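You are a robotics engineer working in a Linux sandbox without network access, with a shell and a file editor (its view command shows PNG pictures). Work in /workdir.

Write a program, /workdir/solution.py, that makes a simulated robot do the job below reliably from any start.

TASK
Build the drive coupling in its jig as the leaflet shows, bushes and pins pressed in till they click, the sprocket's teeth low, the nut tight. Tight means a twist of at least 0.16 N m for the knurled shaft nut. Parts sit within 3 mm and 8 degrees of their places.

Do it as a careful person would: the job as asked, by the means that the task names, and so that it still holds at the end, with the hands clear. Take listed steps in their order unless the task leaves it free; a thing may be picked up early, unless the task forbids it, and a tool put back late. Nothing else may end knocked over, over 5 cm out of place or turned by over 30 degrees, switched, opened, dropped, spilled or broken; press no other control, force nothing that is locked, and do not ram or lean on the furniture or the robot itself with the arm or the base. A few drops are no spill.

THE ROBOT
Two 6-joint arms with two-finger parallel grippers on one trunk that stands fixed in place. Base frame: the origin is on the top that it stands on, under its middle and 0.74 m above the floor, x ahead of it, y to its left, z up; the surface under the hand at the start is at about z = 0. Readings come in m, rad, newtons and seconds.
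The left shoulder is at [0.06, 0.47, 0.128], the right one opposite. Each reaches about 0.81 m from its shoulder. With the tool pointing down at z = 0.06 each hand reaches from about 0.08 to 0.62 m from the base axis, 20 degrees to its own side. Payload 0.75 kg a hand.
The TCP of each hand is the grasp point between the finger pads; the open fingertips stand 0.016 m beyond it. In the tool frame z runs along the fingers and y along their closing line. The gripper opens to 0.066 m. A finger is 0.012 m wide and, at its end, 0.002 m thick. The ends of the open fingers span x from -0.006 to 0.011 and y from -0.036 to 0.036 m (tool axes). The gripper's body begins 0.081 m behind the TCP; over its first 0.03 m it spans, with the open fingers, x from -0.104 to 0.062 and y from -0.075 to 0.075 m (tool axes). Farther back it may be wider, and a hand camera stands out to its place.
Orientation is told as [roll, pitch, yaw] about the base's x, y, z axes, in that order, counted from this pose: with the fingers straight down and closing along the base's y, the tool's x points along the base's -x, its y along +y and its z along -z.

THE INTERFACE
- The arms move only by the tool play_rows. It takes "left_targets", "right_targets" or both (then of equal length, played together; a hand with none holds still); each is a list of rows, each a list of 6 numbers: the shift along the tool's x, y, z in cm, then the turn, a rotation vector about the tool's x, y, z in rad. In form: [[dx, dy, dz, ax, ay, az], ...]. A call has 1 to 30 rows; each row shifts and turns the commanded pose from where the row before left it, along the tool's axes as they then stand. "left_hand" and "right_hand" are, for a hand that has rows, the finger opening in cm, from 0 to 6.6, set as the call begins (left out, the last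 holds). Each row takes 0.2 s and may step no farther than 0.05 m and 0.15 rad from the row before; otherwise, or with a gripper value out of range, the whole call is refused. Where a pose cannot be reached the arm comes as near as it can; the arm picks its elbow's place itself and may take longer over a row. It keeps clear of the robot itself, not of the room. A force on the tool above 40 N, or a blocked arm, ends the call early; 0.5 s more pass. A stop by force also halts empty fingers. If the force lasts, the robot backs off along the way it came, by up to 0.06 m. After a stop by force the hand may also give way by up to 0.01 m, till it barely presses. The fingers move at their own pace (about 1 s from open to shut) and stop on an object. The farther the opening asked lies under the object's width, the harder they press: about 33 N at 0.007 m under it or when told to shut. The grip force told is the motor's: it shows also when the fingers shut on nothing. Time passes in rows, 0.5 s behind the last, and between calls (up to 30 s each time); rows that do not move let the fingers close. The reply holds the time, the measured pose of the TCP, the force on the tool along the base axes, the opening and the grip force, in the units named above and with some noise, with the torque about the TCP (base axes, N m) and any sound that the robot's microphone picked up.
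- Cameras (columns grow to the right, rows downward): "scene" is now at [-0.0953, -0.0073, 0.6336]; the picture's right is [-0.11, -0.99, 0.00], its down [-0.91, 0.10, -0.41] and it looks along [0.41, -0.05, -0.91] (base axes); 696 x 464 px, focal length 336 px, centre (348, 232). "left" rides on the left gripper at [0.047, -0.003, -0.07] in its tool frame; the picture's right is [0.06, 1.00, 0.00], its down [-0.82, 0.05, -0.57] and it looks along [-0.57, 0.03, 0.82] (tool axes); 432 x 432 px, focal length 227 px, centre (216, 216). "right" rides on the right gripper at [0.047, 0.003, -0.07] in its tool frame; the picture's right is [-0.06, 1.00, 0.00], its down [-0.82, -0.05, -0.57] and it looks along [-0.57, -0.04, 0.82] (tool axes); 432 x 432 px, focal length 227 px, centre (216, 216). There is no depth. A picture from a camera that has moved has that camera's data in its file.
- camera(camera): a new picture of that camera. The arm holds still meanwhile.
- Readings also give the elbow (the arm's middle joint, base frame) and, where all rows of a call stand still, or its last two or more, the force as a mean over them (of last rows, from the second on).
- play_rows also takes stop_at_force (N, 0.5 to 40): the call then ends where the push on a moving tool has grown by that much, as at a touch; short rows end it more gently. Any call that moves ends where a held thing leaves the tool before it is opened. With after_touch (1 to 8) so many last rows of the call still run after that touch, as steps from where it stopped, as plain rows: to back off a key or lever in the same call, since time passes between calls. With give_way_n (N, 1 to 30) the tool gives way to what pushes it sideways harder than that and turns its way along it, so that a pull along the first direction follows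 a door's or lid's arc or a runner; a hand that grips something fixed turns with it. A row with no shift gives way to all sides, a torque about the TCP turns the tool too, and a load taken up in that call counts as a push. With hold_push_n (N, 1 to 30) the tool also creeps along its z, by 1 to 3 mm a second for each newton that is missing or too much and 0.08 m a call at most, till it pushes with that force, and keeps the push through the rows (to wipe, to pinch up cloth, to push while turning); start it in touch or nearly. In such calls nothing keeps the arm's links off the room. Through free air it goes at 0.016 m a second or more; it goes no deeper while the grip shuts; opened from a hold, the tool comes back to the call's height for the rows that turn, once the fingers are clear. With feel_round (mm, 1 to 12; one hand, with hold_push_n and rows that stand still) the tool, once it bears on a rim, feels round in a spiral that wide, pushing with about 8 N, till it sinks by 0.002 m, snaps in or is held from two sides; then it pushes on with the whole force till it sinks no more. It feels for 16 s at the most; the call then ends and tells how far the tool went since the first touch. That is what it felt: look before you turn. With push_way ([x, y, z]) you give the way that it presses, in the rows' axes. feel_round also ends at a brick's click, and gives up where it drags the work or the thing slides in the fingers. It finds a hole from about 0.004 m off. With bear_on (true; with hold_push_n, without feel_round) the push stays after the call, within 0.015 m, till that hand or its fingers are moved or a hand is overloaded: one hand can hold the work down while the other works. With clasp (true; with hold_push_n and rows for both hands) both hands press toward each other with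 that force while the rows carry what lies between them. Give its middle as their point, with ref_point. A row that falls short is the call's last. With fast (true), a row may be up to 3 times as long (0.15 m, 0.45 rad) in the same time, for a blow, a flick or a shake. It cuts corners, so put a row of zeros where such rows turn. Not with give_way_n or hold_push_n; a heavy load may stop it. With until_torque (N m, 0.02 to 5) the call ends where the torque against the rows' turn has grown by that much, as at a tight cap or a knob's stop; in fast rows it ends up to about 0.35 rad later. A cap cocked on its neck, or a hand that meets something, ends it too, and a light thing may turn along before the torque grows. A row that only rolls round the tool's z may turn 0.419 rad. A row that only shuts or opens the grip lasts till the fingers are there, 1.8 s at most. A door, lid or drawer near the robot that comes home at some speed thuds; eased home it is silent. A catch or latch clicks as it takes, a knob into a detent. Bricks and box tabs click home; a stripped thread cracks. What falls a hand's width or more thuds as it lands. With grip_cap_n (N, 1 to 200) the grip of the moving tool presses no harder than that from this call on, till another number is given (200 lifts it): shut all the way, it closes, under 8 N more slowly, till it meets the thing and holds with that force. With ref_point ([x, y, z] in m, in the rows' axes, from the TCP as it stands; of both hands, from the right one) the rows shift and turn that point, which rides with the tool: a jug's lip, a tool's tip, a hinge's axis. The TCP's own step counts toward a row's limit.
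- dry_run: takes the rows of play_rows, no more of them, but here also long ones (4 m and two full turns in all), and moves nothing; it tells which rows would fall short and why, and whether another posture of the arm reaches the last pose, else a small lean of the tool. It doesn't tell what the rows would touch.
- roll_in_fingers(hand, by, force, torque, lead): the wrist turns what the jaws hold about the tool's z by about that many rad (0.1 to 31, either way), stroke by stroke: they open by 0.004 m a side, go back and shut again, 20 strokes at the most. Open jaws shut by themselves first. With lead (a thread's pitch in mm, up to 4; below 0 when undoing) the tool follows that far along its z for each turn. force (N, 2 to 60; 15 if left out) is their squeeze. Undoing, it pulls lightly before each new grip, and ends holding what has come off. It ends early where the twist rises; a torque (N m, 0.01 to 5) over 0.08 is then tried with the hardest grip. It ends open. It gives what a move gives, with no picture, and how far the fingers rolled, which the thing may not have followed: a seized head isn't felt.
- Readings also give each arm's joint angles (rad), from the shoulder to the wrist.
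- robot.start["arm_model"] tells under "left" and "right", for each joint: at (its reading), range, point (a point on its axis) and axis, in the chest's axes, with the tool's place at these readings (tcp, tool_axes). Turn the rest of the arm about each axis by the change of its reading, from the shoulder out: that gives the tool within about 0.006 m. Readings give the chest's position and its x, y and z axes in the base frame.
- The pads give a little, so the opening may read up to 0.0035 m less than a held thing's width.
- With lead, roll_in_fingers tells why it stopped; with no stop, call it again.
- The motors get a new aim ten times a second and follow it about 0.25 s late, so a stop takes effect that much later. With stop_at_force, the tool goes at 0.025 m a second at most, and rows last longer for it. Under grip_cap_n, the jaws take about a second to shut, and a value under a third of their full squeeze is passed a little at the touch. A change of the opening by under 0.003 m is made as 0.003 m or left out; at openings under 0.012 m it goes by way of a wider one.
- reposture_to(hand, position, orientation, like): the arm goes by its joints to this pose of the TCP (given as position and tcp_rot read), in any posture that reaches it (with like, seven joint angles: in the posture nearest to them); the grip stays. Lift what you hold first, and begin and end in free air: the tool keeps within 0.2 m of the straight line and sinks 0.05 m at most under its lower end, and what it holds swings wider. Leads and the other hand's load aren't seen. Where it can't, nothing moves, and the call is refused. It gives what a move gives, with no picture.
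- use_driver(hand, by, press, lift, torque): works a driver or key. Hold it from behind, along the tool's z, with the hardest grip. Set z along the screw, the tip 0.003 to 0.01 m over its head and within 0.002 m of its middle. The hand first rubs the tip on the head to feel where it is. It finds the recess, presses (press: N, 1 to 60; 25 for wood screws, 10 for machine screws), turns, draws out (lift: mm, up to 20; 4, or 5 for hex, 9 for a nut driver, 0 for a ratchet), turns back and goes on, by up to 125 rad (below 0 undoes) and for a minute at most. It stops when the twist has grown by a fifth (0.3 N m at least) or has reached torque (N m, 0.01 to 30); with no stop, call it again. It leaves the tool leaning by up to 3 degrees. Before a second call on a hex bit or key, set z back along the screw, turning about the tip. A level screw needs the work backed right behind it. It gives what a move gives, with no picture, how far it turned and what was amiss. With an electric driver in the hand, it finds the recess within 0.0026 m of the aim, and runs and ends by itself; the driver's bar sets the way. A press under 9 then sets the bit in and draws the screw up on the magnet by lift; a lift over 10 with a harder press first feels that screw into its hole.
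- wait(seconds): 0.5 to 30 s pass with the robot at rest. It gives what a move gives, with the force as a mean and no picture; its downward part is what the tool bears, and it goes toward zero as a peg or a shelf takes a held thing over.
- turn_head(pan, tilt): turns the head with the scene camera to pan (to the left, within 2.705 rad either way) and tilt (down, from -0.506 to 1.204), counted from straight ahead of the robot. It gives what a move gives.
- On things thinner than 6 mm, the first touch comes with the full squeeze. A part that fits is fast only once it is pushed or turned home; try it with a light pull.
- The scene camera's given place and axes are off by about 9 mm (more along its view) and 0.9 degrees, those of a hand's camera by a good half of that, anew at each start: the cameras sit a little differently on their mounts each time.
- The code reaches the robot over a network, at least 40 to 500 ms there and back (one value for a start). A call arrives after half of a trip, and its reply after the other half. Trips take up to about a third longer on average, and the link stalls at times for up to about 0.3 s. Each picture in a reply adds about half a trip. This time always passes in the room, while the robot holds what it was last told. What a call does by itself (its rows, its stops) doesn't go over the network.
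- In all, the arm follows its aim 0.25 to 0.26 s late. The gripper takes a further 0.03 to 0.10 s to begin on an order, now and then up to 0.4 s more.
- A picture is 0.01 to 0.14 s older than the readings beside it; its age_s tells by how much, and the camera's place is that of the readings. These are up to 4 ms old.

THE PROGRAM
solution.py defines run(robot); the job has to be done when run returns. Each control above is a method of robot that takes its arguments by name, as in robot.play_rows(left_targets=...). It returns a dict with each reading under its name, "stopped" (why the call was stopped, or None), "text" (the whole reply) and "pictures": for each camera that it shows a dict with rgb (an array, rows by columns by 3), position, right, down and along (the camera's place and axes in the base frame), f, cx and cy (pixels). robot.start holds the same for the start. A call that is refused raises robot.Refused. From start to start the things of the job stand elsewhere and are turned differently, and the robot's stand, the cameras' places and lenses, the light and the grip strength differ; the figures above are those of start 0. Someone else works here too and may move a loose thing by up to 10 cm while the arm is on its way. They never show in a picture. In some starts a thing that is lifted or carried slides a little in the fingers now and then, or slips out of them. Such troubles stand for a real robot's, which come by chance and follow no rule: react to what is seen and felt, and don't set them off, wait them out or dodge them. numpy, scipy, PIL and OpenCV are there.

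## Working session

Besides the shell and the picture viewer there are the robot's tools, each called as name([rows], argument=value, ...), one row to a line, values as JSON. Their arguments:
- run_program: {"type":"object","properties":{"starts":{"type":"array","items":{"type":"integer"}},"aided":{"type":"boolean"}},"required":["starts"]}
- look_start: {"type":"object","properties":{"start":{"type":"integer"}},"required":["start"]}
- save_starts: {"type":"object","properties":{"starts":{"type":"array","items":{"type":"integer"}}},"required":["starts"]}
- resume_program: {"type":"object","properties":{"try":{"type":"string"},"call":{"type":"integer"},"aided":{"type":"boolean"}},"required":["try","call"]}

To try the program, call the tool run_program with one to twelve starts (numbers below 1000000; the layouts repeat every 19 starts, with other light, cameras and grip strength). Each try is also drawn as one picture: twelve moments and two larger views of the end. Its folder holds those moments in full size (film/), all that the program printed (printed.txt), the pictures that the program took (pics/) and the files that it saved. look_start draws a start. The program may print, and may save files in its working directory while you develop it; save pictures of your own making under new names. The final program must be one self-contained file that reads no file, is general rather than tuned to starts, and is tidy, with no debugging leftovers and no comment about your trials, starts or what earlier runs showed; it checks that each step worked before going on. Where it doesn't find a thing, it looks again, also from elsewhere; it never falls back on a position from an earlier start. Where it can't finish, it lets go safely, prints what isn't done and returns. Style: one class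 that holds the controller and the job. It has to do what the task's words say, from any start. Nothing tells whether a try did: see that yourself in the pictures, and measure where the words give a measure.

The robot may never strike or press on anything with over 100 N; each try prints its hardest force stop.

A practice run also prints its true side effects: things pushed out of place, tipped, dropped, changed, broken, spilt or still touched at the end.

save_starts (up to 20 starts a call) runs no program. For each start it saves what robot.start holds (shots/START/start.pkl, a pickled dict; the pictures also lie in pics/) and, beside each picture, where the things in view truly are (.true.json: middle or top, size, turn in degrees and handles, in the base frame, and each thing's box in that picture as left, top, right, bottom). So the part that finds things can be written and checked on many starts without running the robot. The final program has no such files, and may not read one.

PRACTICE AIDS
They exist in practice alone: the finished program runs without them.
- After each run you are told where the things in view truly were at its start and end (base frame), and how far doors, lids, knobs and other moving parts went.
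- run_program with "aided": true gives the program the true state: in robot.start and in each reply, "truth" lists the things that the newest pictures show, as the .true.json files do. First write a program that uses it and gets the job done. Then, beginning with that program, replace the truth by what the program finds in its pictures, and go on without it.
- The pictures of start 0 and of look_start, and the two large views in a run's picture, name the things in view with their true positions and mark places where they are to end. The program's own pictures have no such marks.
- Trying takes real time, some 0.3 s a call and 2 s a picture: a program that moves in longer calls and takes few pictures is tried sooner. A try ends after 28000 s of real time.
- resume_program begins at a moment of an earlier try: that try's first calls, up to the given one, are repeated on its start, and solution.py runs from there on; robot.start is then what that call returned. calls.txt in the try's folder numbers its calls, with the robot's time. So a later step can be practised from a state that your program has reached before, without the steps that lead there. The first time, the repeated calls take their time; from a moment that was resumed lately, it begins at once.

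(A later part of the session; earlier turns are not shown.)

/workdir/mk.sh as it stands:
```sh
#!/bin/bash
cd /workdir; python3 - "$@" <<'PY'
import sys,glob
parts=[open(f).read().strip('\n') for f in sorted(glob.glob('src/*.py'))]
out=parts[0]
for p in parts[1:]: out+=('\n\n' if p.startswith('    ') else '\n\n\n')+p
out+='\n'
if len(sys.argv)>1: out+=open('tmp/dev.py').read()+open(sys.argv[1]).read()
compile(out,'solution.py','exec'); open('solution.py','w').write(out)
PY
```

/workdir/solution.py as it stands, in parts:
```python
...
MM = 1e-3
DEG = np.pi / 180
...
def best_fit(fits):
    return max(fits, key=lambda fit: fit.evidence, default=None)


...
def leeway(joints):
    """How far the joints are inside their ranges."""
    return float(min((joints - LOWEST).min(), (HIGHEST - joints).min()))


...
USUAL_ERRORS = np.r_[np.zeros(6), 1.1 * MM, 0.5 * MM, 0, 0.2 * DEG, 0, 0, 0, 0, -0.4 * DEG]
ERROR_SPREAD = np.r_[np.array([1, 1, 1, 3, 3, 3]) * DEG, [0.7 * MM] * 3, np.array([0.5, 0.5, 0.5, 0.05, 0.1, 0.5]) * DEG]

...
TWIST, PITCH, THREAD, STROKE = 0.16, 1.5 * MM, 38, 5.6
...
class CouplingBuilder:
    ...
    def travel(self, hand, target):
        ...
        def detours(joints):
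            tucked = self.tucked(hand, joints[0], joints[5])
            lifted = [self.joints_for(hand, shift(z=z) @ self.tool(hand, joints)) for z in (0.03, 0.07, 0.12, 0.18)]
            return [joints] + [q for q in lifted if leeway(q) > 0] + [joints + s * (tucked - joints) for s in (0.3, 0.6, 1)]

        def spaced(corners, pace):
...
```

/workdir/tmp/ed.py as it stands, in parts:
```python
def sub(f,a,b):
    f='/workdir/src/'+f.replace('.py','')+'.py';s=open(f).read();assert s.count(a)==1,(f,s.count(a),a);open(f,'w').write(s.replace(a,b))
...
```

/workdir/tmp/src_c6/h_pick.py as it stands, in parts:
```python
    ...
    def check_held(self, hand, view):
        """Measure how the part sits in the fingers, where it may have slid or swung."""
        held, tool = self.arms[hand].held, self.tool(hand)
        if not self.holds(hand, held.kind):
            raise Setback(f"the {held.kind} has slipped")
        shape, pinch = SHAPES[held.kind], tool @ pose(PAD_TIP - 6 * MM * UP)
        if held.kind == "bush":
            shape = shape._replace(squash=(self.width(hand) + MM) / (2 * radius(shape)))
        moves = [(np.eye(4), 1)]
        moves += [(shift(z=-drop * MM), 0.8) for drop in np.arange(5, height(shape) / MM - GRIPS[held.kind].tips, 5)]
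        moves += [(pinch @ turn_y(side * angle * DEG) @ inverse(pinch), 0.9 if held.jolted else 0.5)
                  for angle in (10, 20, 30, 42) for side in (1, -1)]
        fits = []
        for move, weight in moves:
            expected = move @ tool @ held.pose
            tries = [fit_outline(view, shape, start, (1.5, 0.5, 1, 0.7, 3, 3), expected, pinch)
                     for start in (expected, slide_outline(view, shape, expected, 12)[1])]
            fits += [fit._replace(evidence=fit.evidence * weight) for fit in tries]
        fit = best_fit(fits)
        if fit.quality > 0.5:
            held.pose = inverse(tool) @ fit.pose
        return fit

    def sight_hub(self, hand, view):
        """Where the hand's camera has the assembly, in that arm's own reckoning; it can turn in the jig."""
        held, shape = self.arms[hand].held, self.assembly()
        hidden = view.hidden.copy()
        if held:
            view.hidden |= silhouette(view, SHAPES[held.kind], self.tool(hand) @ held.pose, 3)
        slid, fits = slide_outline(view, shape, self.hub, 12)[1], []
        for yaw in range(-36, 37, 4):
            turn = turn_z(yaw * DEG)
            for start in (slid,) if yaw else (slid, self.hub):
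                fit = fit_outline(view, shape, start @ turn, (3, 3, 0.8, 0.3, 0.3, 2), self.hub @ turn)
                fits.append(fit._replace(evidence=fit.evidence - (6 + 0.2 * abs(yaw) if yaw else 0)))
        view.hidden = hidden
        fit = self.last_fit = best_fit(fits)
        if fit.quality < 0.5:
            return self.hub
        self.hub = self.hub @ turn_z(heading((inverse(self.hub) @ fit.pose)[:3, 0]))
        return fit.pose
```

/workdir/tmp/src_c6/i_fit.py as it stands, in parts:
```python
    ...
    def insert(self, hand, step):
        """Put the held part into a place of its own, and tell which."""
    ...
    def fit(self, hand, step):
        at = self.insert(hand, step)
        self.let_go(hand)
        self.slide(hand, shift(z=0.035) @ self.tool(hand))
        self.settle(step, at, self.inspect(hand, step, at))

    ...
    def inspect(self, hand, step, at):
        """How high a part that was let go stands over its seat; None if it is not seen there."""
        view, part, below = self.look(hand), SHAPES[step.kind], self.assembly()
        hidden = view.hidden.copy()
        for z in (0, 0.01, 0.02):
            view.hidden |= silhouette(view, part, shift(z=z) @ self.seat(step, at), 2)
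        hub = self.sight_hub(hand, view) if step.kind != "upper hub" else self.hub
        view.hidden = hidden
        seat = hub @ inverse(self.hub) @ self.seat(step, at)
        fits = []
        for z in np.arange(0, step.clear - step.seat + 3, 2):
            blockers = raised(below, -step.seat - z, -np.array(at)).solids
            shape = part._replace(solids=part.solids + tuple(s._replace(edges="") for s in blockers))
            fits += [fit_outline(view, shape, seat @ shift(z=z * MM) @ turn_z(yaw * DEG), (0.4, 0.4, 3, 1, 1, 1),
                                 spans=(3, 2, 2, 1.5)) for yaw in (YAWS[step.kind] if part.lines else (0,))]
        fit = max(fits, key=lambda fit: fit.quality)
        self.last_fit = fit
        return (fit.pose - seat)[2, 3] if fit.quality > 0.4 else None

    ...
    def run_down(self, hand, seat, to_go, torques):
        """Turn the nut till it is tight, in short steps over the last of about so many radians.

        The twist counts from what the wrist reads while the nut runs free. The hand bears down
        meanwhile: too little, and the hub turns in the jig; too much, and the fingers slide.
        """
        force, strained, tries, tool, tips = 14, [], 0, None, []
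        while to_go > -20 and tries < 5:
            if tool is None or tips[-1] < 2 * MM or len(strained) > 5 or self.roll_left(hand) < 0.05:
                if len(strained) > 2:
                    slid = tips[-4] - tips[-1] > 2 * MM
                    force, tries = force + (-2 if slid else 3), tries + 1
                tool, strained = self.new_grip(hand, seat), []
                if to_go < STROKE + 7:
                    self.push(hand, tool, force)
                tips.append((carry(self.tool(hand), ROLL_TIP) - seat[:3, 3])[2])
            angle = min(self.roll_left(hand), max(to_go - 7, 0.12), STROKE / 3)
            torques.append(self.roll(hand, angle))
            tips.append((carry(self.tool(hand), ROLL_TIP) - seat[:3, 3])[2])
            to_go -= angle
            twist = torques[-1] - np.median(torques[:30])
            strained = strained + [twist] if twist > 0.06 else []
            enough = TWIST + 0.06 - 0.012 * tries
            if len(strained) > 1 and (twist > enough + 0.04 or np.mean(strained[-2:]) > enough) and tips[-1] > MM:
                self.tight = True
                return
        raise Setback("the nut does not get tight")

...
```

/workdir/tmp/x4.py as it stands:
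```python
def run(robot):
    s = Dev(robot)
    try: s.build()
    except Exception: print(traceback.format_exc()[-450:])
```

```bash
cd /workdir && cat tmp/ed.py && cat > tmp/e1.py <<'E'
import sys; sys.path.insert(0,'tmp')
from ed import *
sub('src/i_fit.py','enough = TWIST + 0.06 - 0.012 * tries','enough = TWIST + 0.044 - 0.009 * tries')
sub('src/h_pick.py','fit = self.last_fit = best_fit(fits)','fit = best_fit(fits)')
sub('src/i_fit.py','        self.last_fit = fit\n','')
E
python3 tmp/e1.py
python3 - <<'E'
s=open('/workdir/mk.sh').read()
s=s.replace("if len(sys.argv)>1: out+=","""if len(sys.argv)>1:
    for a in ("        if fit.quality < 0.5:\\n            return self.hub\\n","        return (fit.pose - seat)[2, 3] if"):
        assert out.count(a)==1; out=out.replace(a,"        self.last_fit = fit\\n"+a)
    out+=""")
open('/workdir/mk.sh','w').write(s)
E
./mk.sh tmp/x4.py; grep -n last_fit solution.py | head -4; awk 'length>120{print FILENAME": "FNR": "length}' src/*.py; for s in 3 65 69 70; do echo "--- $s"; grep -B3 -A6 -E "SEARCH|no pin" runs/031_start$s/out.txt | cut -c1-170 | head -40; done
```

```text
def sub(f,a,b):
    f='/workdir/src/'+f.replace('.py','')+'.py';s=open(f).read();assert s.count(a)==1,(f,s.count(a),a);open(f,'w').write(s.replace(a,b))
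def between(f,a,b,new):
    f='/workdir/src/'+f.replace('.py','')+'.py';s=open(f).read();i=s.index(a);j=s.index(b,i+1) if b else len(s);open(f,'w').write(s[:i]+new+s[j:])
1414:        fit = self.last_fit = best_fit(fits)
1415:        self.last_fit = fit
1592:        self.last_fit = fit
1593:        self.last_fit = fit
src/g_job.py: 52: 121
src/g_job.py: 322: 124
--- 3
   [583 play_rows] heard: snap
   press 585 7:(1 2.5 F4) 14:(1 0.3 F11) 20:(1 -1.0 F20) 0:(1 -0.5 F1) ['snap']
== 09 call 585
Setback: no pin is in reach.
   SEARCH pin 588 633 [array([ 0.51, -0.29])]
## pin right cost 1.1 lean 30 [ 0.51 -0.29] ov 0.88  cpu 0.1
   measure 638 q 0.65 [-1.7  0.9  0.  -0.2]
   measure 640 q 0.56 [-0.2  0.8  0.2  0.1]
   grip 649 0.0156 33.0 tip z 4.6
   held 651 q 0.67 [-0.  -0.2 -1.7  0.  -0.7  0.9]
   held 654 q 0.77 [ 0.7  0.5 -0.6 -0.   0.7 -1. ]
--- 65
   [496 play_rows] heard: snap
   press 498 7:(2 1.3 F3) 14:(2 0.0 F14) 20:(3 -0.8 F20) 0:(1 -0.2 F1) ['snap']
== 09 call 498
   SEARCH pin 500 535 [array([ 0.44, -0.23])]
## pin right cost 1.0 lean 0 [ 0.44 -0.23] ov 0.88 ('put', array([ 0.15, -0.09])) cpu 4.3
   measure 540 q 0.77 [-1.   0.  -0.  -0.5]
   measure 542 q 0.73 [-0.  -0.3  0.1  0.1]
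   grip 550 0.0155 33.4 tip z 3.0
   held 552 q 0.89 [-0.5  0.6  1.5 -0.   1.4 -0.8]
== 09 call 557
--- 69
   [224 play_rows] heard: snap
   press 226 7:(2 1.7 F6) 14:(2 1.4 F15) 20:(2 1.2 F23) 25:(2 0.2 F26) 0:(2 0.7 F1) ['snap']
== 04 call 226
   SEARCH bush 228 233 [array([0.4 , 0.14])]
## bush left cost 0.1 lean 0 [0.4  0.14] ov 0.97  cpu 0.2
   measure 238 q 0.87 [ 0.6  0.5 -0.  -0. ]
   measure 240 q 0.82 [ 0.  -0.4 -0.2  0. ]
   grip 249 0.0156 32.5 tip z 15.0
   held 251 q 0.68 [ 0.3  0.3 -1.5 -0.8  0.6 -0.6]
   held 253 q 0.66 [ 0.6  0.2 -0.5 -0.3  1.8 -0.5]
--
   grip 688 0.0309 32.6 tip z 6.5
   held 690 q 0.74 [-0.1 -0.1  0.2  0.2  0.5 -0.3]
== 12 call 695
   SEARCH sprocket 697 704 [array([ 0.16, -0.02])]
## sprocket left cost 0.2 lean 0 [ 0.16 -0.02] ov 0.89  cpu 0.2
   measure 709 q 0.89 [ 0.1 -0.1  1.3  5.9]
   measure 711 q 0.87 [-0.1 -0.1  0.1 -0. ]
   grip 720 0.0309 32.7 tip z 7.5
   held 722 q 0.82 [ 0.4 -0.   0.1 -0.1 -0.3 -0.1]
   held 724 q 0.74 [-0.2  0.1  0.6  0.  -1.3  0. ]
--- 70Traceback (most recent call last):
  File "/workdir/tmp/e1.py", line 3, in <module>
    sub('src/i_fit.py','enough = TWIST + 0.06 - 0.012 * tries','enough = TWIST + 0.044 - 0.009 * tries')
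    ~~~^^^^^^^^^^^^^^^^^^^^^^^^^^^^^^^^^^^^^^^^^^^^^^^^^^^^^^^^^^^^^^^^^^^^^^^^^^^^^^^^^^^^^^^^^^^^^^^^^
  File "/workdir/tmp/ed.py", line 2, in sub
    f='/workdir/src/'+f.replace('.py','')+'.py';s=open(f).read();assert s.count(a)==1,(f,s.count(a),a);open(f,'w').write(s.replace(a,b))
                                                  ~~~~^^^
FileNotFoundError: [Errno 2] No such file or directory: '/workdir/src/src/i_fit.py'
```

```bash
cd /workdir && cat > tmp/e1.py <<'E'
import sys; sys.path.insert(0,'tmp')
from ed import *
sub('i_fit','enough = TWIST + 0.06 - 0.012 * tries','enough = TWIST + 0.044 - 0.009 * tries')
sub('h_pick','fit = self.last_fit = best_fit(fits)','fit = best_fit(fits)')
sub('i_fit','        self.last_fit = fit\n','')
sub('g_job','ERROR_SPREAD = np.r_[np.array([1, 1, 1, 3, 3, 3]) * DEG, [0.7 * MM] * 3, np.array([0.5, 0.5, 0.5, 0.05, 0.1, 0.5]) * DEG]',
 'ERROR_SPREAD = np.r_[[DEG] * 3, [3 * DEG] * 3, [0.7 * MM] * 3, [0.5 * DEG] * 3, 0.05 * DEG, 0.1 * DEG, 0.5 * DEG]')
sub('g_job','''            return [joints] + [q for q in lifted if leeway(q) > 0] + [joints + s * (tucked - joints) for s in (0.3, 0.6, 1)]
''','''            drawn_in = [joints + share * (tucked - joints) for share in (0.3, 0.6, 1)]
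            return [joints] + [q for q in lifted if leeway(q) > 0] + drawn_in
''')
E
python3 tmp/e1.py; ./mk.sh tmp/x4.py; grep -n last_fit solution.py | head -3; sed -n '/== 06/,/== 09/p' runs/031_start3/out.txt | grep -E "##|Setb|==" | cut -c1-150;  sed -n '/== 06/,/== 10/p' runs/031_start70/out.txt | grep -E "##|Setb|==|measure" | cut -c1-150
```

```text
1416:        self.last_fit = fit
1593:        self.last_fit = fit
1798:        d = {k: v for k, v in vars(s).items() if k not in ('robot', 'reply', 'last_fit', 'head_poses', 'search_offsets')}
== 06 call 360
## pin right cost 1.0 lean 30 [ 0.25 -0.3 ] ov 0.89  cpu 0.5
== 07 call 418
## pin right cost 0.8 lean 0 [ 0.32 -0.35] ov 0.82 ('put', array([ 0.2 , -0.08])) cpu 11.1
== 07 call 439
## pin left cost 0.8 lean 30 [ 0.2  -0.13] ov 0.89  cpu 0.5
== 08 call 502
## pin right cost 1.0 lean 0 [ 0.57 -0.41] ov 0.68 ('put', array([ 0.2 , -0.08])) cpu 5.8
== 08 call 527
## pin left cost 0.8 lean 30 [ 0.2  -0.13] ov 0.86  cpu 0.3
== 09 call 585
== 06 call 311
## pin left cost 1.7 lean 30 [0.33 0.03] ov 0.85  cpu 0.6
   measure 317 q 0.68 [ 1.4  2.5 -0.1 -2.2]
Setback: the pin has to be taken another way.
## pin right cost 1.1 lean 22 [ 0.37 -0.33] ov 0.83  cpu 0.7
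   measure 326 q 0.76 [ 4.5 -0.5  0.   0.8]
   measure 328 q 0.65 [-0.7  0.6  0.   0.6]
== 07 call 379
## pin left cost 1.1 lean 22 [0.33 0.04] ov 0.85  cpu 0.4
   measure 385 q 0.69 [-0.7  1.  -0.1  0.2]
   measure 387 q 0.73 [ 0.7 -1.3 -0.1 -0.2]
== 08 call 439
## pin right cost 1.2 lean 0 [ 0.26 -0.1 ] ov 0.81 ('put', array([ 0.08, -0.16])) cpu 9.8
   measure 444 q 0.71 [ 2.7 -0.9  0.1  2.4]
Setback: the pin has to be taken another way.
## pin right cost 1.3 lean 0 [ 0.4  -0.21] ov 0.86 ('put', array([ 0.08, -0.16])) cpu 9.5
   measure 452 q 0.67 [ 5.9 -0.6  0.1  1.6]
Setback: the pin has to be taken another way.
## pin right cost 0.6 lean 8 [ 0.41 -0.21] ov 0.86 ('put', array([ 0.12, -0.16])) cpu 9.6
   measure 460 q 0.67 [-0.7 -0.3  0.1 -0. ]
   measure 462 q 0.65 [ 0.5 -0.3  0.3  0.5]
== 08 call 476
## pin left cost 0.8 lean 30 [ 0.12 -0.2 ] ov 0.76  cpu 0.3
   measure 481 q 0.70 [-0.  -2.7  0.1  2.1]
   measure 483 q 0.64 [ 0.7 -0.5  0.3 -0.4]
== 09 call 532
## pin right cost 0.8 lean 15 [ 0.26 -0.1 ] ov 0.81 ('put', array([ 0.15, -0.13])) cpu 5.3
   measure 537 q 0.57 [-0.5 -0.1  0.1 -0.1]
   measure 539 q 0.46 [ 0.7  0.8  0.1 -0.3]
== 09 call 557
## pin right cost 1.0 lean 30 [ 0.17 -0.16] ov 0.85  cpu 0.2
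   measure 562 q 0.68 [ 0.7 -1.3 -0.   2. ]
   measure 564 q 0.62 [ 1.  -1.1  0.1  0.2]
== 10 call 616
```

run_program(starts=[76,80,82,83,85,86,87,90,93,92,98,96], aided=true)

```text
start 76: the program ran to its end; ended at 2406 s after 1501 calls; force stops 0; side effects: none; picture: runs/032_start76/film.png
truly, at the start (base frame, m): bronze thrust ring middle [0.465, 0.053, 0.005], turned -46.0 degrees; upper coupling hub middle [0.386, 0.205, 0.039], turned 179.0 degrees; ball bearing middle [0.175, 0.0, 0.006], turned 164.0 degrees; brass distance collar middle [0.106, -0.12, 0.007], turned -110.0 degrees; chain sprocket middle [0.265, -0.163, 0.008], turned 26.0 degrees; rubber bush middle [0.196, 0.239, 0.012], turned 93.0 degrees; drive pin middle [0.249, -0.271, 0.007], turned -180.0 degrees; rubber bush middle [0.211, 0.342, 0.012], turned 84.0 degrees; drive pin middle [0.401, -0.081, 0.007], turned 104.0 degrees; rubber bush middle [0.262, 0.311, 0.012], turned 134.0 degrees; drive pin middle [0.4, 0.062, 0.007], turned 35.0 degrees; rubber bush middle [0.201, 0.142, 0.012], turned 103.0 degrees; drive pin middle [0.315, -0.294, 0.007], turned -137.0 degrees; knurled shaft nut middle [0.309, -0.442, 0.008], turned -56.0 degrees; lower coupling hub middle [0.31, 0.0, 0.043], turned -90.0 degrees; pin block middle [0.39, -0.24, 0.015], turned -90.0 degrees
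truly, at the end (base frame, m): upper coupling hub middle [0.31, -0.001, 0.106], turned -92.0 degrees; ball bearing middle [0.31, -0.001, 0.099], turned 106.0 degrees; chain sprocket middle [0.31, -0.001, 0.126], turned 66.0 degrees; drive pin middle [0.338, 0.025, 0.069], turned 32.0 degrees; drive pin middle [0.282, -0.027, 0.069], turned -164.0 degrees; drive pin middle [0.336, -0.028, 0.069], turned -44.0 degrees; drive pin middle [0.284, 0.027, 0.069], turned 157.0 degrees; knurled shaft nut middle [0.31, -0.001, 0.142], turned 28.0 degrees; lower coupling hub middle [0.31, 0.0, 0.043], turned -91.0 degrees; pin block middle [0.39, -0.24, 0.015], turned -90.0 degrees; leaflet middle [0.61, 0.017, 0.133], turned -91.0 degrees; parts bin middle [0.59, 0.52, 0.063], turned -92.0 degrees

start 80: the program ran to its end; ended at 1790 s after 997 calls; force stops 0; side effects: none; picture: runs/032_start80/film.png
truly, at the start (base frame, m): bronze thrust ring middle [0.332, 0.326, 0.005], turned 88.0 degrees; upper coupling hub middle [0.404, 0.229, 0.039], turned -175.0 degrees; ball bearing middle [0.297, -0.217, 0.006], turned 12.0 degrees; brass distance collar middle [0.215, -0.278, 0.007], turned 88.0 degrees; chain sprocket middle [0.324, -0.142, 0.008], turned -31.0 degrees; rubber bush middle [0.248, 0.204, 0.012], turned 103.0 degrees; drive pin middle [0.375, -0.328, 0.007], turned -78.0 degrees; rubber bush middle [0.546, 0.357, 0.012], turned -93.0 degrees; drive pin middle [0.479, 0.069, 0.007], turned -172.0 degrees; rubber bush middle [0.225, 0.048, 0.012], turned 135.0 degrees; drive pin middle [0.599, -0.21, 0.007], turned -35.0 degrees; rubber bush middle [0.258, 0.419, 0.012], turned -5.0 degrees; drive pin middle [0.364, -0.222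, 0.007], turned -9.0 degrees; knurled shaft nut middle [0.245, -0.052, 0.008], turned 115.0 degrees; lower coupling hub middle [0.36, 0.05, 0.043], turned -90.0 degrees; pin block middle [0.44, -0.19, 0.015], turned -90.0 degrees
truly, at the end (base frame, m): upper coupling hub middle [0.359, 0.05, 0.106], turned 177.0 degrees; ball bearing middle [0.36, 0.05, 0.099], turned -142.0 degrees; chain sprocket middle [0.359, 0.05, 0.126], turned 129.0 degrees; drive pin middle [0.385, 0.022, 0.069], turned -76.0 degrees; drive pin middle [0.388, 0.075, 0.069], turned 31.0 degrees; drive pin middle [0.334, 0.079, 0.069], turned 178.0 degrees; drive pin middle [0.331, 0.025, 0.069], turned -165.0 degrees; knurled shaft nut middle [0.359, 0.05, 0.142], turned 135.0 degrees; pin block middle [0.44, -0.19, 0.015], turned -90.0 degrees; ear defenders middle [0.66, -0.45, 0.041], turned -20.0 degrees; parts bin middle [0.64, 0.57, 0.063], turned -92.0 degrees

start 82: the program ran to its end; ended at 2078 s after 1057 calls; force stops 0; side effects: none; picture: runs/032_start82/film.png
truly, at the start (base frame, m): bronze thrust ring middle [0.22, 0.055, 0.005], turned 173.0 degrees; upper coupling hub middle [0.09, 0.122, 0.039], turned -166.0 degrees; ball bearing middle [0.265, -0.014, 0.006], turned -142.0 degrees; brass distance collar middle [0.261, -0.154, 0.007], turned 161.0 degrees; chain sprocket middle [-0.061, -0.231, 0.008], turned 41.0 degrees; rubber bush middle [0.081, 0.25, 0.012], turned 79.0 degrees; drive pin middle [0.35, -0.403, 0.007], turned -108.0 degrees; rubber bush middle [-0.078, 0.271, 0.012], turned 107.0 degrees; drive pin middle [0.129, -0.251, 0.007], turned -168.0 degrees; rubber bush middle [0.051, -0.149, 0.012], turned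 25.0 degrees; drive pin middle [-0.096, -0.092, 0.007], turned 159.0 degrees; rubber bush middle [0.191, 0.115, 0.012], turned -54.0 degrees; drive pin middle [0.314, -0.233, 0.007], turned 142.0 degrees; knurled shaft nut middle [0.149, -0.186, 0.008], turned 93.0 degrees; parts bin middle [0.44, 0.47, 0.063], turned -92.0 degrees; ear defenders middle [0.46, -0.55, 0.041], turned -20.0 degrees
truly, at the end (base frame, m): upper coupling hub middle [0.16, -0.05, 0.106], turned 179.0 degrees; brass distance collar middle [0.16, -0.05, 0.111], turned 109.0 degrees; chain sprocket middle [0.16, -0.05, 0.126], turned -6.0 degrees; rubber bush middle [0.187, -0.077, 0.054], turned 108.0 degrees; drive pin middle [0.133, -0.023, 0.069], turned 71.0 degrees; drive pin middle [0.187, -0.024, 0.069], turned 49.0 degrees; drive pin middle [0.186, -0.077, 0.069], turned -74.0 degrees; rubber bush middle [0.187, -0.023, 0.054], turned -112.0 degrees; drive pin middle [0.133, -0.077, 0.069], turned -162.0 degrees; knurled shaft nut middle [0.16, -0.05, 0.142], turned 132.0 degrees; parts bin middle [0.44, 0.47, 0.063], turned -92.0 degrees; ear defenders middle [0.46, -0.55, 0.041], turned -20.0 degrees; pin block middle [0.24, -0.29, 0.015], turned -90.0 degrees; penetrating oil can middle [0.5, 0.79, 0.081], turned -90.0 degrees

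start 83: the program ran to its end; ended at 1803 s after 952 calls; force stops 0; side effects: none; picture: runs/032_start83/film.png
truly, at the start (base frame, m): bronze thrust ring middle [0.34, 0.33, 0.005], turned 133.0 degrees; upper coupling hub middle [0.522, 0.359, 0.039], turned 9.0 degrees; ball bearing middle [0.361, -0.08, 0.006], turned 4.0 degrees; brass distance collar middle [0.512, -0.115, 0.007], turned 83.0 degrees; chain sprocket middle [0.199, -0.261, 0.008], turned -139.0 degrees; rubber bush middle [0.238, 0.255, 0.012], turned 13.0 degrees; drive pin middle [0.278, -0.243, 0.007], turned -107.0 degrees; rubber bush middle [0.273, 0.168, 0.012], turned 15.0 degrees; drive pin middle [0.493, -0.05, 0.007], turned -120.0 degrees; rubber bush middle [0.18, 0.068, 0.012], turned 85.0 degrees; drive pin middle [0.343, -0.321, 0.007], turned -129.0 degrees; rubber bush middle [0.451, 0.166, 0.012], turned -59.0 degrees; drive pin middle [0.211, -0.089, 0.007], turned 154.0 degrees; knurled shaft nut middle [0.421, -0.338, 0.008], turned -76.0 degrees; lower coupling hub middle [0.36, 0.05, 0.043], turned -90.0 degrees; pin block middle [0.44, -0.19, 0.015], turned -90.0 degrees
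truly, at the end (base frame, m): upper coupling hub middle [0.359, 0.05, 0.106], turned -97.0 degrees; ball bearing middle [0.359, 0.051, 0.099], turned -16.0 degrees; chain sprocket middle [0.359, 0.051, 0.126], turned -106.0 degrees; drive pin middle [0.329, 0.027, 0.069], turned -145.0 degrees; drive pin middle [0.389, 0.074, 0.069], turned 50.0 degrees; drive pin middle [0.383, 0.02, 0.069], turned -56.0 degrees; drive pin middle [0.336, 0.08, 0.069], turned -175.0 degrees; knurled shaft nut middle [0.359, 0.05, 0.142], turned 13.0 degrees; pin block middle [0.44, -0.19, 0.015], turned -90.0 degrees; ear defenders middle [0.66, -0.45, 0.041], turned -20.0 degrees; parts bin middle [0.64, 0.57, 0.063], turned -92.0 degrees

start 85: the program ran to its end; ended at 1757 s after 964 calls; force stops 0; side effects: none; picture: runs/032_start85/film.png
truly, at the start (base frame, m): bronze thrust ring middle [0.08, 0.121, 0.005], turned -155.0 degrees; upper coupling hub middle [0.23, 0.447, 0.039], turned 69.0 degrees; ball bearing middle [0.258, -0.123, 0.006], turned 174.0 degrees; brass distance collar middle [0.45, 0.062, 0.007], turned -69.0 degrees; chain sprocket middle [0.426, -0.399, 0.008], turned 8.0 degrees; rubber bush middle [0.526, 0.352, 0.012], turned 126.0 degrees; drive pin middle [0.3, -0.177, 0.007], turned 82.0 degrees; rubber bush middle [0.302, 0.227, 0.012], turned 109.0 degrees; drive pin middle [0.466, 0.0, 0.007], turned 14.0 degrees; rubber bush middle [0.262, 0.135, 0.012], turned 10.0 degrees; drive pin middle [0.36, -0.082, 0.007], turned 158.0 degrees; rubber bush middle [0.256, 0.319, 0.012], turned 140.0 degrees; drive pin middle [0.407, -0.062, 0.007], turned -57.0 degrees; knurled shaft nut middle [0.33, -0.293,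 0.008], turned 89.0 degrees; lower coupling hub middle [0.36, 0.05, 0.043], turned -90.0 degrees; pin block middle [0.44, -0.19, 0.015], turned -90.0 degrees
truly, at the end (base frame, m): upper coupling hub middle [0.359, 0.05, 0.106], turned -4.0 degrees; ball bearing middle [0.359, 0.05, 0.099], turned -176.0 degrees; chain sprocket middle [0.359, 0.05, 0.126], turned 93.0 degrees; drive pin middle [0.331, 0.025, 0.069], turned -164.0 degrees; drive pin middle [0.334, 0.079, 0.069], turned 165.0 degrees; drive pin middle [0.384, 0.022, 0.069], turned -56.0 degrees; drive pin middle [0.388, 0.075, 0.069], turned 53.0 degrees; knurled shaft nut middle [0.359, 0.05, 0.142], turned 152.0 degrees; pin block middle [0.44, -0.19, 0.015], turned -90.0 degrees; ear defenders middle [0.66, -0.45, 0.041], turned -20.0 degrees; parts bin middle [0.64, 0.57, 0.063], turned -92.0 degrees

start 86: the program ran to its end; ended at 1629 s after 956 calls; force stops 0; side effects: none; picture: runs/032_start86/film.png
truly, at the start (base frame, m): bronze thrust ring middle [0.26, 0.347, 0.005], turned 87.0 degrees; upper coupling hub middle [0.517, 0.374, 0.039], turned 120.0 degrees; ball bearing middle [0.493, 0.062, 0.006], turned -78.0 degrees; brass distance collar middle [0.533, -0.312, 0.007], turned 116.0 degrees; chain sprocket middle [0.159, -0.131, 0.008], turned 42.0 degrees; rubber bush middle [0.208, 0.161, 0.012], turned 55.0 degrees; drive pin middle [0.369, -0.359, 0.007], turned -112.0 degrees; rubber bush middle [0.399, 0.242, 0.012], turned 0.0 degrees; drive pin middle [0.256, -0.26, 0.007], turned 44.0 degrees; rubber bush middle [0.16, 0.248, 0.012], turned 118.0 degrees; drive pin middle [0.447, 0.044, 0.007], turned 28.0 degrees; rubber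 bush middle [0.386, 0.168, 0.012], turned -90.0 degrees; drive pin middle [0.243, -0.095, 0.007], turned -176.0 degrees; knurled shaft nut middle [0.304, -0.122, 0.008], turned 103.0 degrees; lower coupling hub middle [0.36, 0.05, 0.043], turned -90.0 degrees; pin block middle [0.44, -0.19, 0.015], turned -90.0 degrees
truly, at the end (base frame, m): upper coupling hub middle [0.359, 0.05, 0.106], turned 85.0 degrees; ball bearing middle [0.36, 0.05, 0.099], turned -97.0 degrees; chain sprocket middle [0.359, 0.05, 0.126], turned 67.0 degrees; drive pin middle [0.33, 0.026, 0.069], turned -179.0 degrees; drive pin middle [0.384, 0.021, 0.069], turned -77.0 degrees; drive pin middle [0.335, 0.079, 0.069], turned 149.0 degrees; knurled shaft nut middle [0.359, 0.05, 0.142], turned 164.0 degrees; pin block middle [0.44, -0.19, 0.015], turned -90.0 degrees; ear defenders middle [0.66, -0.45, 0.041], turned -20.0 degrees; parts bin middle [0.64, 0.57, 0.063], turned -92.0 degrees

start 87: the program ran to its end; ended at 1527 s after 919 calls; force stops 0; side effects: none; picture: runs/032_start87/film.png
truly, at the start (base frame, m): bronze thrust ring middle [0.073, 0.256, 0.005], turned 113.0 degrees; upper coupling hub middle [0.244, 0.248, 0.039], turned -103.0 degrees; ball bearing middle [0.153, -0.145, 0.006], turned -26.0 degrees; brass distance collar middle [0.344, -0.029, 0.007], turned 97.0 degrees; chain sprocket middle [0.256, -0.419, 0.008], turned -102.0 degrees; rubber bush middle [0.242, 0.144, 0.012], turned -171.0 degrees; drive pin middle [0.366, -0.261, 0.007], turned -106.0 degrees; rubber bush middle [0.342, 0.367, 0.012], turned -171.0 degrees; drive pin middle [0.21, -0.321, 0.007], turned 172.0 degrees; rubber bush middle [0.291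, 0.102, 0.012], turned -86.0 degrees; drive pin middle [0.094, -0.297, 0.007], turned -56.0 degrees; rubber bush middle [0.131, 0.354, 0.012], turned 161.0 degrees; drive pin middle [0.069, -0.209, 0.007], turned -32.0 degrees; knurled shaft nut middle [0.336, -0.078, 0.008], turned 74.0 degrees; leaflet middle [0.503, 0.008, 0.133], turned -92.0 degrees; pin block middle [0.29, -0.24, 0.015], turned -90.0 degrees
truly, at the end (base frame, m): upper coupling hub middle [0.21, 0.0, 0.106], turned -92.0 degrees; ball bearing middle [0.21, 0.0, 0.099], turned -30.0 degrees; brass distance collar middle [0.21, 0.0, 0.111], turned 109.0 degrees; chain sprocket middle [0.21, 0.0, 0.126], turned -51.0 degrees; drive pin middle [0.182, -0.026, 0.069], turned -124.0 degrees; drive pin middle [0.238, 0.025, 0.069], turned -21.0 degrees; drive pin middle [0.184, 0.028, 0.069], turned 136.0 degrees; drive pin middle [0.236, -0.028, 0.069], turned -44.0 degrees; knurled shaft nut middle [0.21, 0.0, 0.142], turned 95.0 degrees; parts bin middle [0.49, 0.52, 0.063], turned -92.0 degrees; ear defenders middle [0.51, -0.5, 0.041], turned -20.0 degrees; pin block middle [0.29, -0.24, 0.015], turned -90.0 degrees

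start 90: the program ran to its end; ended at 1840 s after 1008 calls; force stops 0; side effects: none; picture: runs/032_start90/film.png
truly, at the start (base frame, m): bronze thrust ring middle [0.148, 0.203, 0.005], turned -1.0 degrees; upper coupling hub middle [0.389, 0.228, 0.039], turned 175.0 degrees; ball bearing middle [0.451, 0.066, 0.006], turned -9.0 degrees; brass distance collar middle [0.447, -0.142, 0.007], turned 98.0 degrees; chain sprocket middle [0.115, -0.209, 0.008], turned -137.0 degrees; rubber bush middle [0.269, 0.108, 0.012], turned -166.0 degrees; drive pin middle [0.29, -0.2, 0.007], turned 22.0 degrees; rubber bush middle [0.323, 0.108, 0.012], turned -115.0 degrees; drive pin middle [0.252, -0.303, 0.007], turned -170.0 degrees; rubber bush middle [0.4, 0.11, 0.012], turned 158.0 degrees; drive pin middle [0.447, -0.092, 0.007], turned -80.0 degrees; rubber bush middle [0.258, 0.157, 0.012], turned 22.0 degrees; drive pin middle [0.352, -0.084, 0.011], turned -89.0 degrees; knurled shaft nut middle [0.186, 0.124, 0.008], turned -157.0 degrees; lower coupling hub middle [0.31, 0.0, 0.043], turned -90.0 degrees; pin block middle [0.39, -0.24, 0.015], turned -90.0 degrees
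truly, at the end (base frame, m): upper coupling hub middle [0.31, 0.0, 0.106], turned 90.0 degrees; ball bearing middle [0.31, 0.0, 0.099], turned 50.0 degrees; chain sprocket middle [0.31, 0.0, 0.126], turned 80.0 degrees; drive pin middle [0.337, -0.027, 0.069], turned -58.0 degrees; drive pin middle [0.283, -0.027, 0.069], turned -160.0 degrees; drive pin middle [0.337, 0.027, 0.069], turned 31.0 degrees; drive pin middle [0.284, 0.027, 0.069], turned 147.0 degrees; knurled shaft nut middle [0.31, 0.0, 0.142], turned -151.0 degrees; pin block middle [0.39, -0.24, 0.015], turned -90.0 degrees; parts bin middle [0.59, 0.52, 0.063], turned -92.0 degrees; ear defenders middle [0.61, -0.5, 0.041], turned -20.0 degrees

start 93: the program ran to its end; ended at 1664 s after 1008 calls; force stops 0; side effects: none; picture: runs/032_start93/film.png
truly, at the start (base frame, m): bronze thrust ring middle [0.43, 0.147, 0.005], turned 0.0 degrees; upper coupling hub middle [0.39, 0.451, 0.039], turned -1.0 degrees; ball bearing middle [0.483, -0.182, 0.006], turned 25.0 degrees; brass distance collar middle [0.19, -0.231, 0.007], turned -173.0 degrees; chain sprocket middle [0.06, -0.098, 0.008], turned 176.0 degrees; rubber bush middle [0.197, 0.175, 0.012], turned 129.0 degrees; drive pin middle [0.209, 0.023, 0.007], turned 153.0 degrees; rubber bush middle [0.383, 0.3, 0.012], turned -160.0 degrees; drive pin middle [0.28, -0.091, 0.007], turned -158.0 degrees; rubber bush middle [0.167, 0.254, 0.012], turned -56.0 degrees; drive pin middle [0.261, -0.191, 0.007], turned -70.0 degrees; rubber bush middle [0.232, 0.442, 0.012], turned 91.0 degrees; drive pin middle [0.553, -0.171, 0.007], turned -63.0 degrees; knurled shaft nut middle [0.362, 0.002, 0.008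], turned 132.0 degrees; lower coupling hub middle [0.31, 0.1, 0.043], turned -90.0 degrees; pin block middle [0.39, -0.14, 0.015], turned -90.0 degrees
truly, at the end (base frame, m): upper coupling hub middle [0.31, 0.1, 0.106], turned -91.0 degrees; ball bearing middle [0.31, 0.1, 0.099], turned 68.0 degrees; chain sprocket middle [0.31, 0.1, 0.126], turned -148.0 degrees; drive pin middle [0.337, 0.126, 0.069], turned 12.0 degrees; drive pin middle [0.336, 0.072, 0.069], turned -75.0 degrees; drive pin middle [0.282, 0.074, 0.069], turned -142.0 degrees; drive pin middle [0.284, 0.127, 0.069], turned 130.0 degrees; knurled shaft nut middle [0.31, 0.1, 0.142], turned 4.0 degrees; ear defenders middle [0.61, -0.4, 0.041], turned -20.0 degrees; parts bin middle [0.59, 0.62, 0.063], turned -92.0 degrees; pin block middle [0.39, -0.14, 0.015], turned -90.0 degrees; lower coupling hub middle [0.31, 0.1, 0.043], turned -90.0 degrees

start 92: the program ran to its end; ended at 1975 s after 932 calls; force stops 0; side effects: none; picture: runs/032_start92/film.png
truly, at the start (base frame, m): bronze thrust ring middle [0.157, 0.204, 0.005], turned -70.0 degrees; upper coupling hub middle [0.39, 0.391, 0.039], turned 60.0 degrees; ball bearing middle [-0.005, -0.11, 0.006], turned -115.0 degrees; brass distance collar middle [0.253, -0.058, 0.007], turned -114.0 degrees; chain sprocket middle [0.446, -0.201, 0.008], turned 3.0 degrees; rubber bush middle [0.365, 0.163, 0.012], turned 141.0 degrees; drive pin middle [0.284, 0.249, 0.007], turned 92.0 degrees; rubber bush middle [0.018, 0.211, 0.012], turned 168.0 degrees; drive pin middle [0.089, -0.187, 0.007], turned -71.0 degrees; rubber bush middle [0.316, 0.109, 0.012], turned 117.0 degrees; drive pin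 middle [0.346, 0.029, 0.007], turned -87.0 degrees; rubber bush middle [0.171, 0.402, 0.012], turned 80.0 degrees; drive pin middle [0.124, -0.08, 0.007], turned 39.0 degrees; knurled shaft nut middle [0.101, 0.062, 0.008], turned -68.0 degrees; lower coupling hub middle [0.21, 0.05, 0.043], turned -90.0 degrees; pin block middle [0.29, -0.19, 0.015], turned -90.0 degrees
truly, at the end (base frame, m): upper coupling hub middle [0.21, 0.05, 0.106], turned -2.0 degrees; ball bearing middle [0.21, 0.05, 0.099], turned 2.0 degrees; chain sprocket middle [0.211, 0.05, 0.126], turned 11.0 degrees; drive pin middle [0.182, 0.024, 0.069], turned -145.0 degrees; drive pin middle [0.236, 0.022, 0.069], turned -35.0 degrees; drive pin middle [0.184, 0.078, 0.069], turned 158.0 degrees; drive pin middle [0.238, 0.076, 0.069], turned 53.0 degrees; knurled shaft nut middle [0.21, 0.05, 0.142], turned 161.0 degrees; ear defenders middle [0.51, -0.45, 0.041], turned -20.0 degrees; parts bin middle [0.49, 0.57, 0.063], turned -92.0 degrees; pin block middle [0.29, -0.19, 0.015], turned -90.0 degrees

start 98: the program ran to its end; ended at 1651 s after 940 calls; force stops 0; side effects: none; picture: runs/032_start98/film.png
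truly, at the start (base frame, m): bronze thrust ring middle [0.111, 0.197, 0.005], turned -108.0 degrees; upper coupling hub middle [0.332, 0.152, 0.039], turned 71.0 degrees; ball bearing middle [0.343, -0.187, 0.006], turned 82.0 degrees; brass distance collar middle [0.395, 0.038, 0.007], turned 166.0 degrees; chain sprocket middle [0.292, -0.444, 0.008], turned -24.0 degrees; rubber bush middle [0.212, -0.039, 0.012], turned 53.0 degrees; drive pin middle [0.335, -0.333, 0.007], turned -86.0 degrees; rubber bush middle [0.448, 0.008, 0.012], turned 88.0 degrees; drive pin middle [0.509, -0.305, 0.007], turned 38.0 degrees; rubber bush middle [0.216, 0.255, 0.012], turned 4.0 degrees; drive pin middle [0.255, -0.309, 0.007], turned 63.0 degrees; rubber bush middle [0.437, 0.207, 0.012], turned 65.0 degrees; drive pin middle [0.556, -0.381, 0.007], turned -5.0 degrees; knurled shaft nut middle [0.473, -0.09, 0.008], turned 108.0 degrees; lower coupling hub middle [0.36, -0.05, 0.043], turned -90.0 degrees; pin block middle [0.44, -0.29, 0.015], turned -90.0 degrees
truly, at the end (base frame, m): upper coupling hub middle [0.36, -0.05, 0.106], turned -95.0 degrees; ball bearing middle [0.36, -0.05, 0.099], turned 75.0 degrees; brass distance collar middle [0.361, -0.05, 0.111], turned 175.0 degrees; chain sprocket middle [0.36, -0.05, 0.126], turned 16.0 degrees; drive pin middle [0.389, -0.026, 0.069], turned 53.0 degrees; drive pin middle [0.385, -0.079, 0.069], turned -77.0 degrees; drive pin middle [0.336, -0.021, 0.069], turned 135.0 degrees; drive pin middle [0.331, -0.075, 0.069], turned -143.0 degrees; knurled shaft nut middle [0.36, -0.05, 0.142], turned 94.0 degrees; pin block middle [0.44, -0.29, 0.015], turned -90.0 degrees; parts bin middle [0.64, 0.47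, 0.063], turned -92.0 degrees; ear defenders middle [0.66, -0.55, 0.041], turned -20.0 degrees

start 96: the program ran to its end; ended at 1979 s after 1009 calls; force stops 0; side effects: none; picture: runs/032_start96/film.png
truly, at the start (base frame, m): bronze thrust ring middle [0.098, -0.053, 0.005], turned -61.0 degrees; upper coupling hub middle [0.366, 0.334, 0.039], turned 139.0 degrees; ball bearing middle [0.156, 0.172, 0.006], turned 83.0 degrees; brass distance collar middle [0.21, -0.212, 0.007], turned 9.0 degrees; chain sprocket middle [0.176, -0.119, 0.008], turned -164.0 degrees; rubber bush middle [0.109, 0.35, 0.012], turned 175.0 degrees; drive pin middle [0.4, -0.337, 0.007], turned -102.0 degrees; rubber bush middle [0.071, 0.223, 0.012], turned -26.0 degrees; drive pin middle [0.013, -0.107, 0.007], turned -65.0 degrees; rubber bush middle [0.198, 0.12, 0.012], turned -100.0 degrees; drive pin middle [0.371, 0.038, 0.007], turned -103.0 degrees; rubber bush middle [0.315, 0.163, 0.012], turned 138.0 degrees; drive pin middle [0.338, -0.006, 0.007], turned 117.0 degrees; knurled shaft nut middle [0.029, -0.174, 0.008], turned -128.0 degrees; lower coupling hub middle [0.21, 0.0, 0.043], turned -90.0 degrees; leaflet middle [0.504, -0.048, 0.133], turned -88.0 degrees
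truly, at the end (base frame, m): upper coupling hub middle [0.211, 0.001, 0.106], turned 90.0 degrees; ball bearing middle [0.211, 0.001, 0.099], turned 83.0 degrees; brass distance collar middle [-0.074, -0.31, 0.013], turned -108.0 degrees; chain sprocket middle [0.176, -0.119, 0.008], turned -164.0 degrees; drive pin middle [0.184, 0.027, 0.069], turned 160.0 degrees; drive pin middle [0.184, -0.026, 0.069], turned -117.0 degrees; drive pin middle [0.238, 0.027, 0.069], turned 35.0 degrees; drive pin middle [0.238, -0.026, 0.069], turned -58.0 degrees; knurled shaft nut middle [0.029, -0.174, 0.008], turned -128.0 degrees; parts bin middle [0.49, 0.52, 0.063], turned -92.0 degrees; ear defenders middle [0.51, -0.5, 0.041], turned -20.0 degrees; pin block middle [0.29, -0.24, 0.015], turned -90.0 degrees
```

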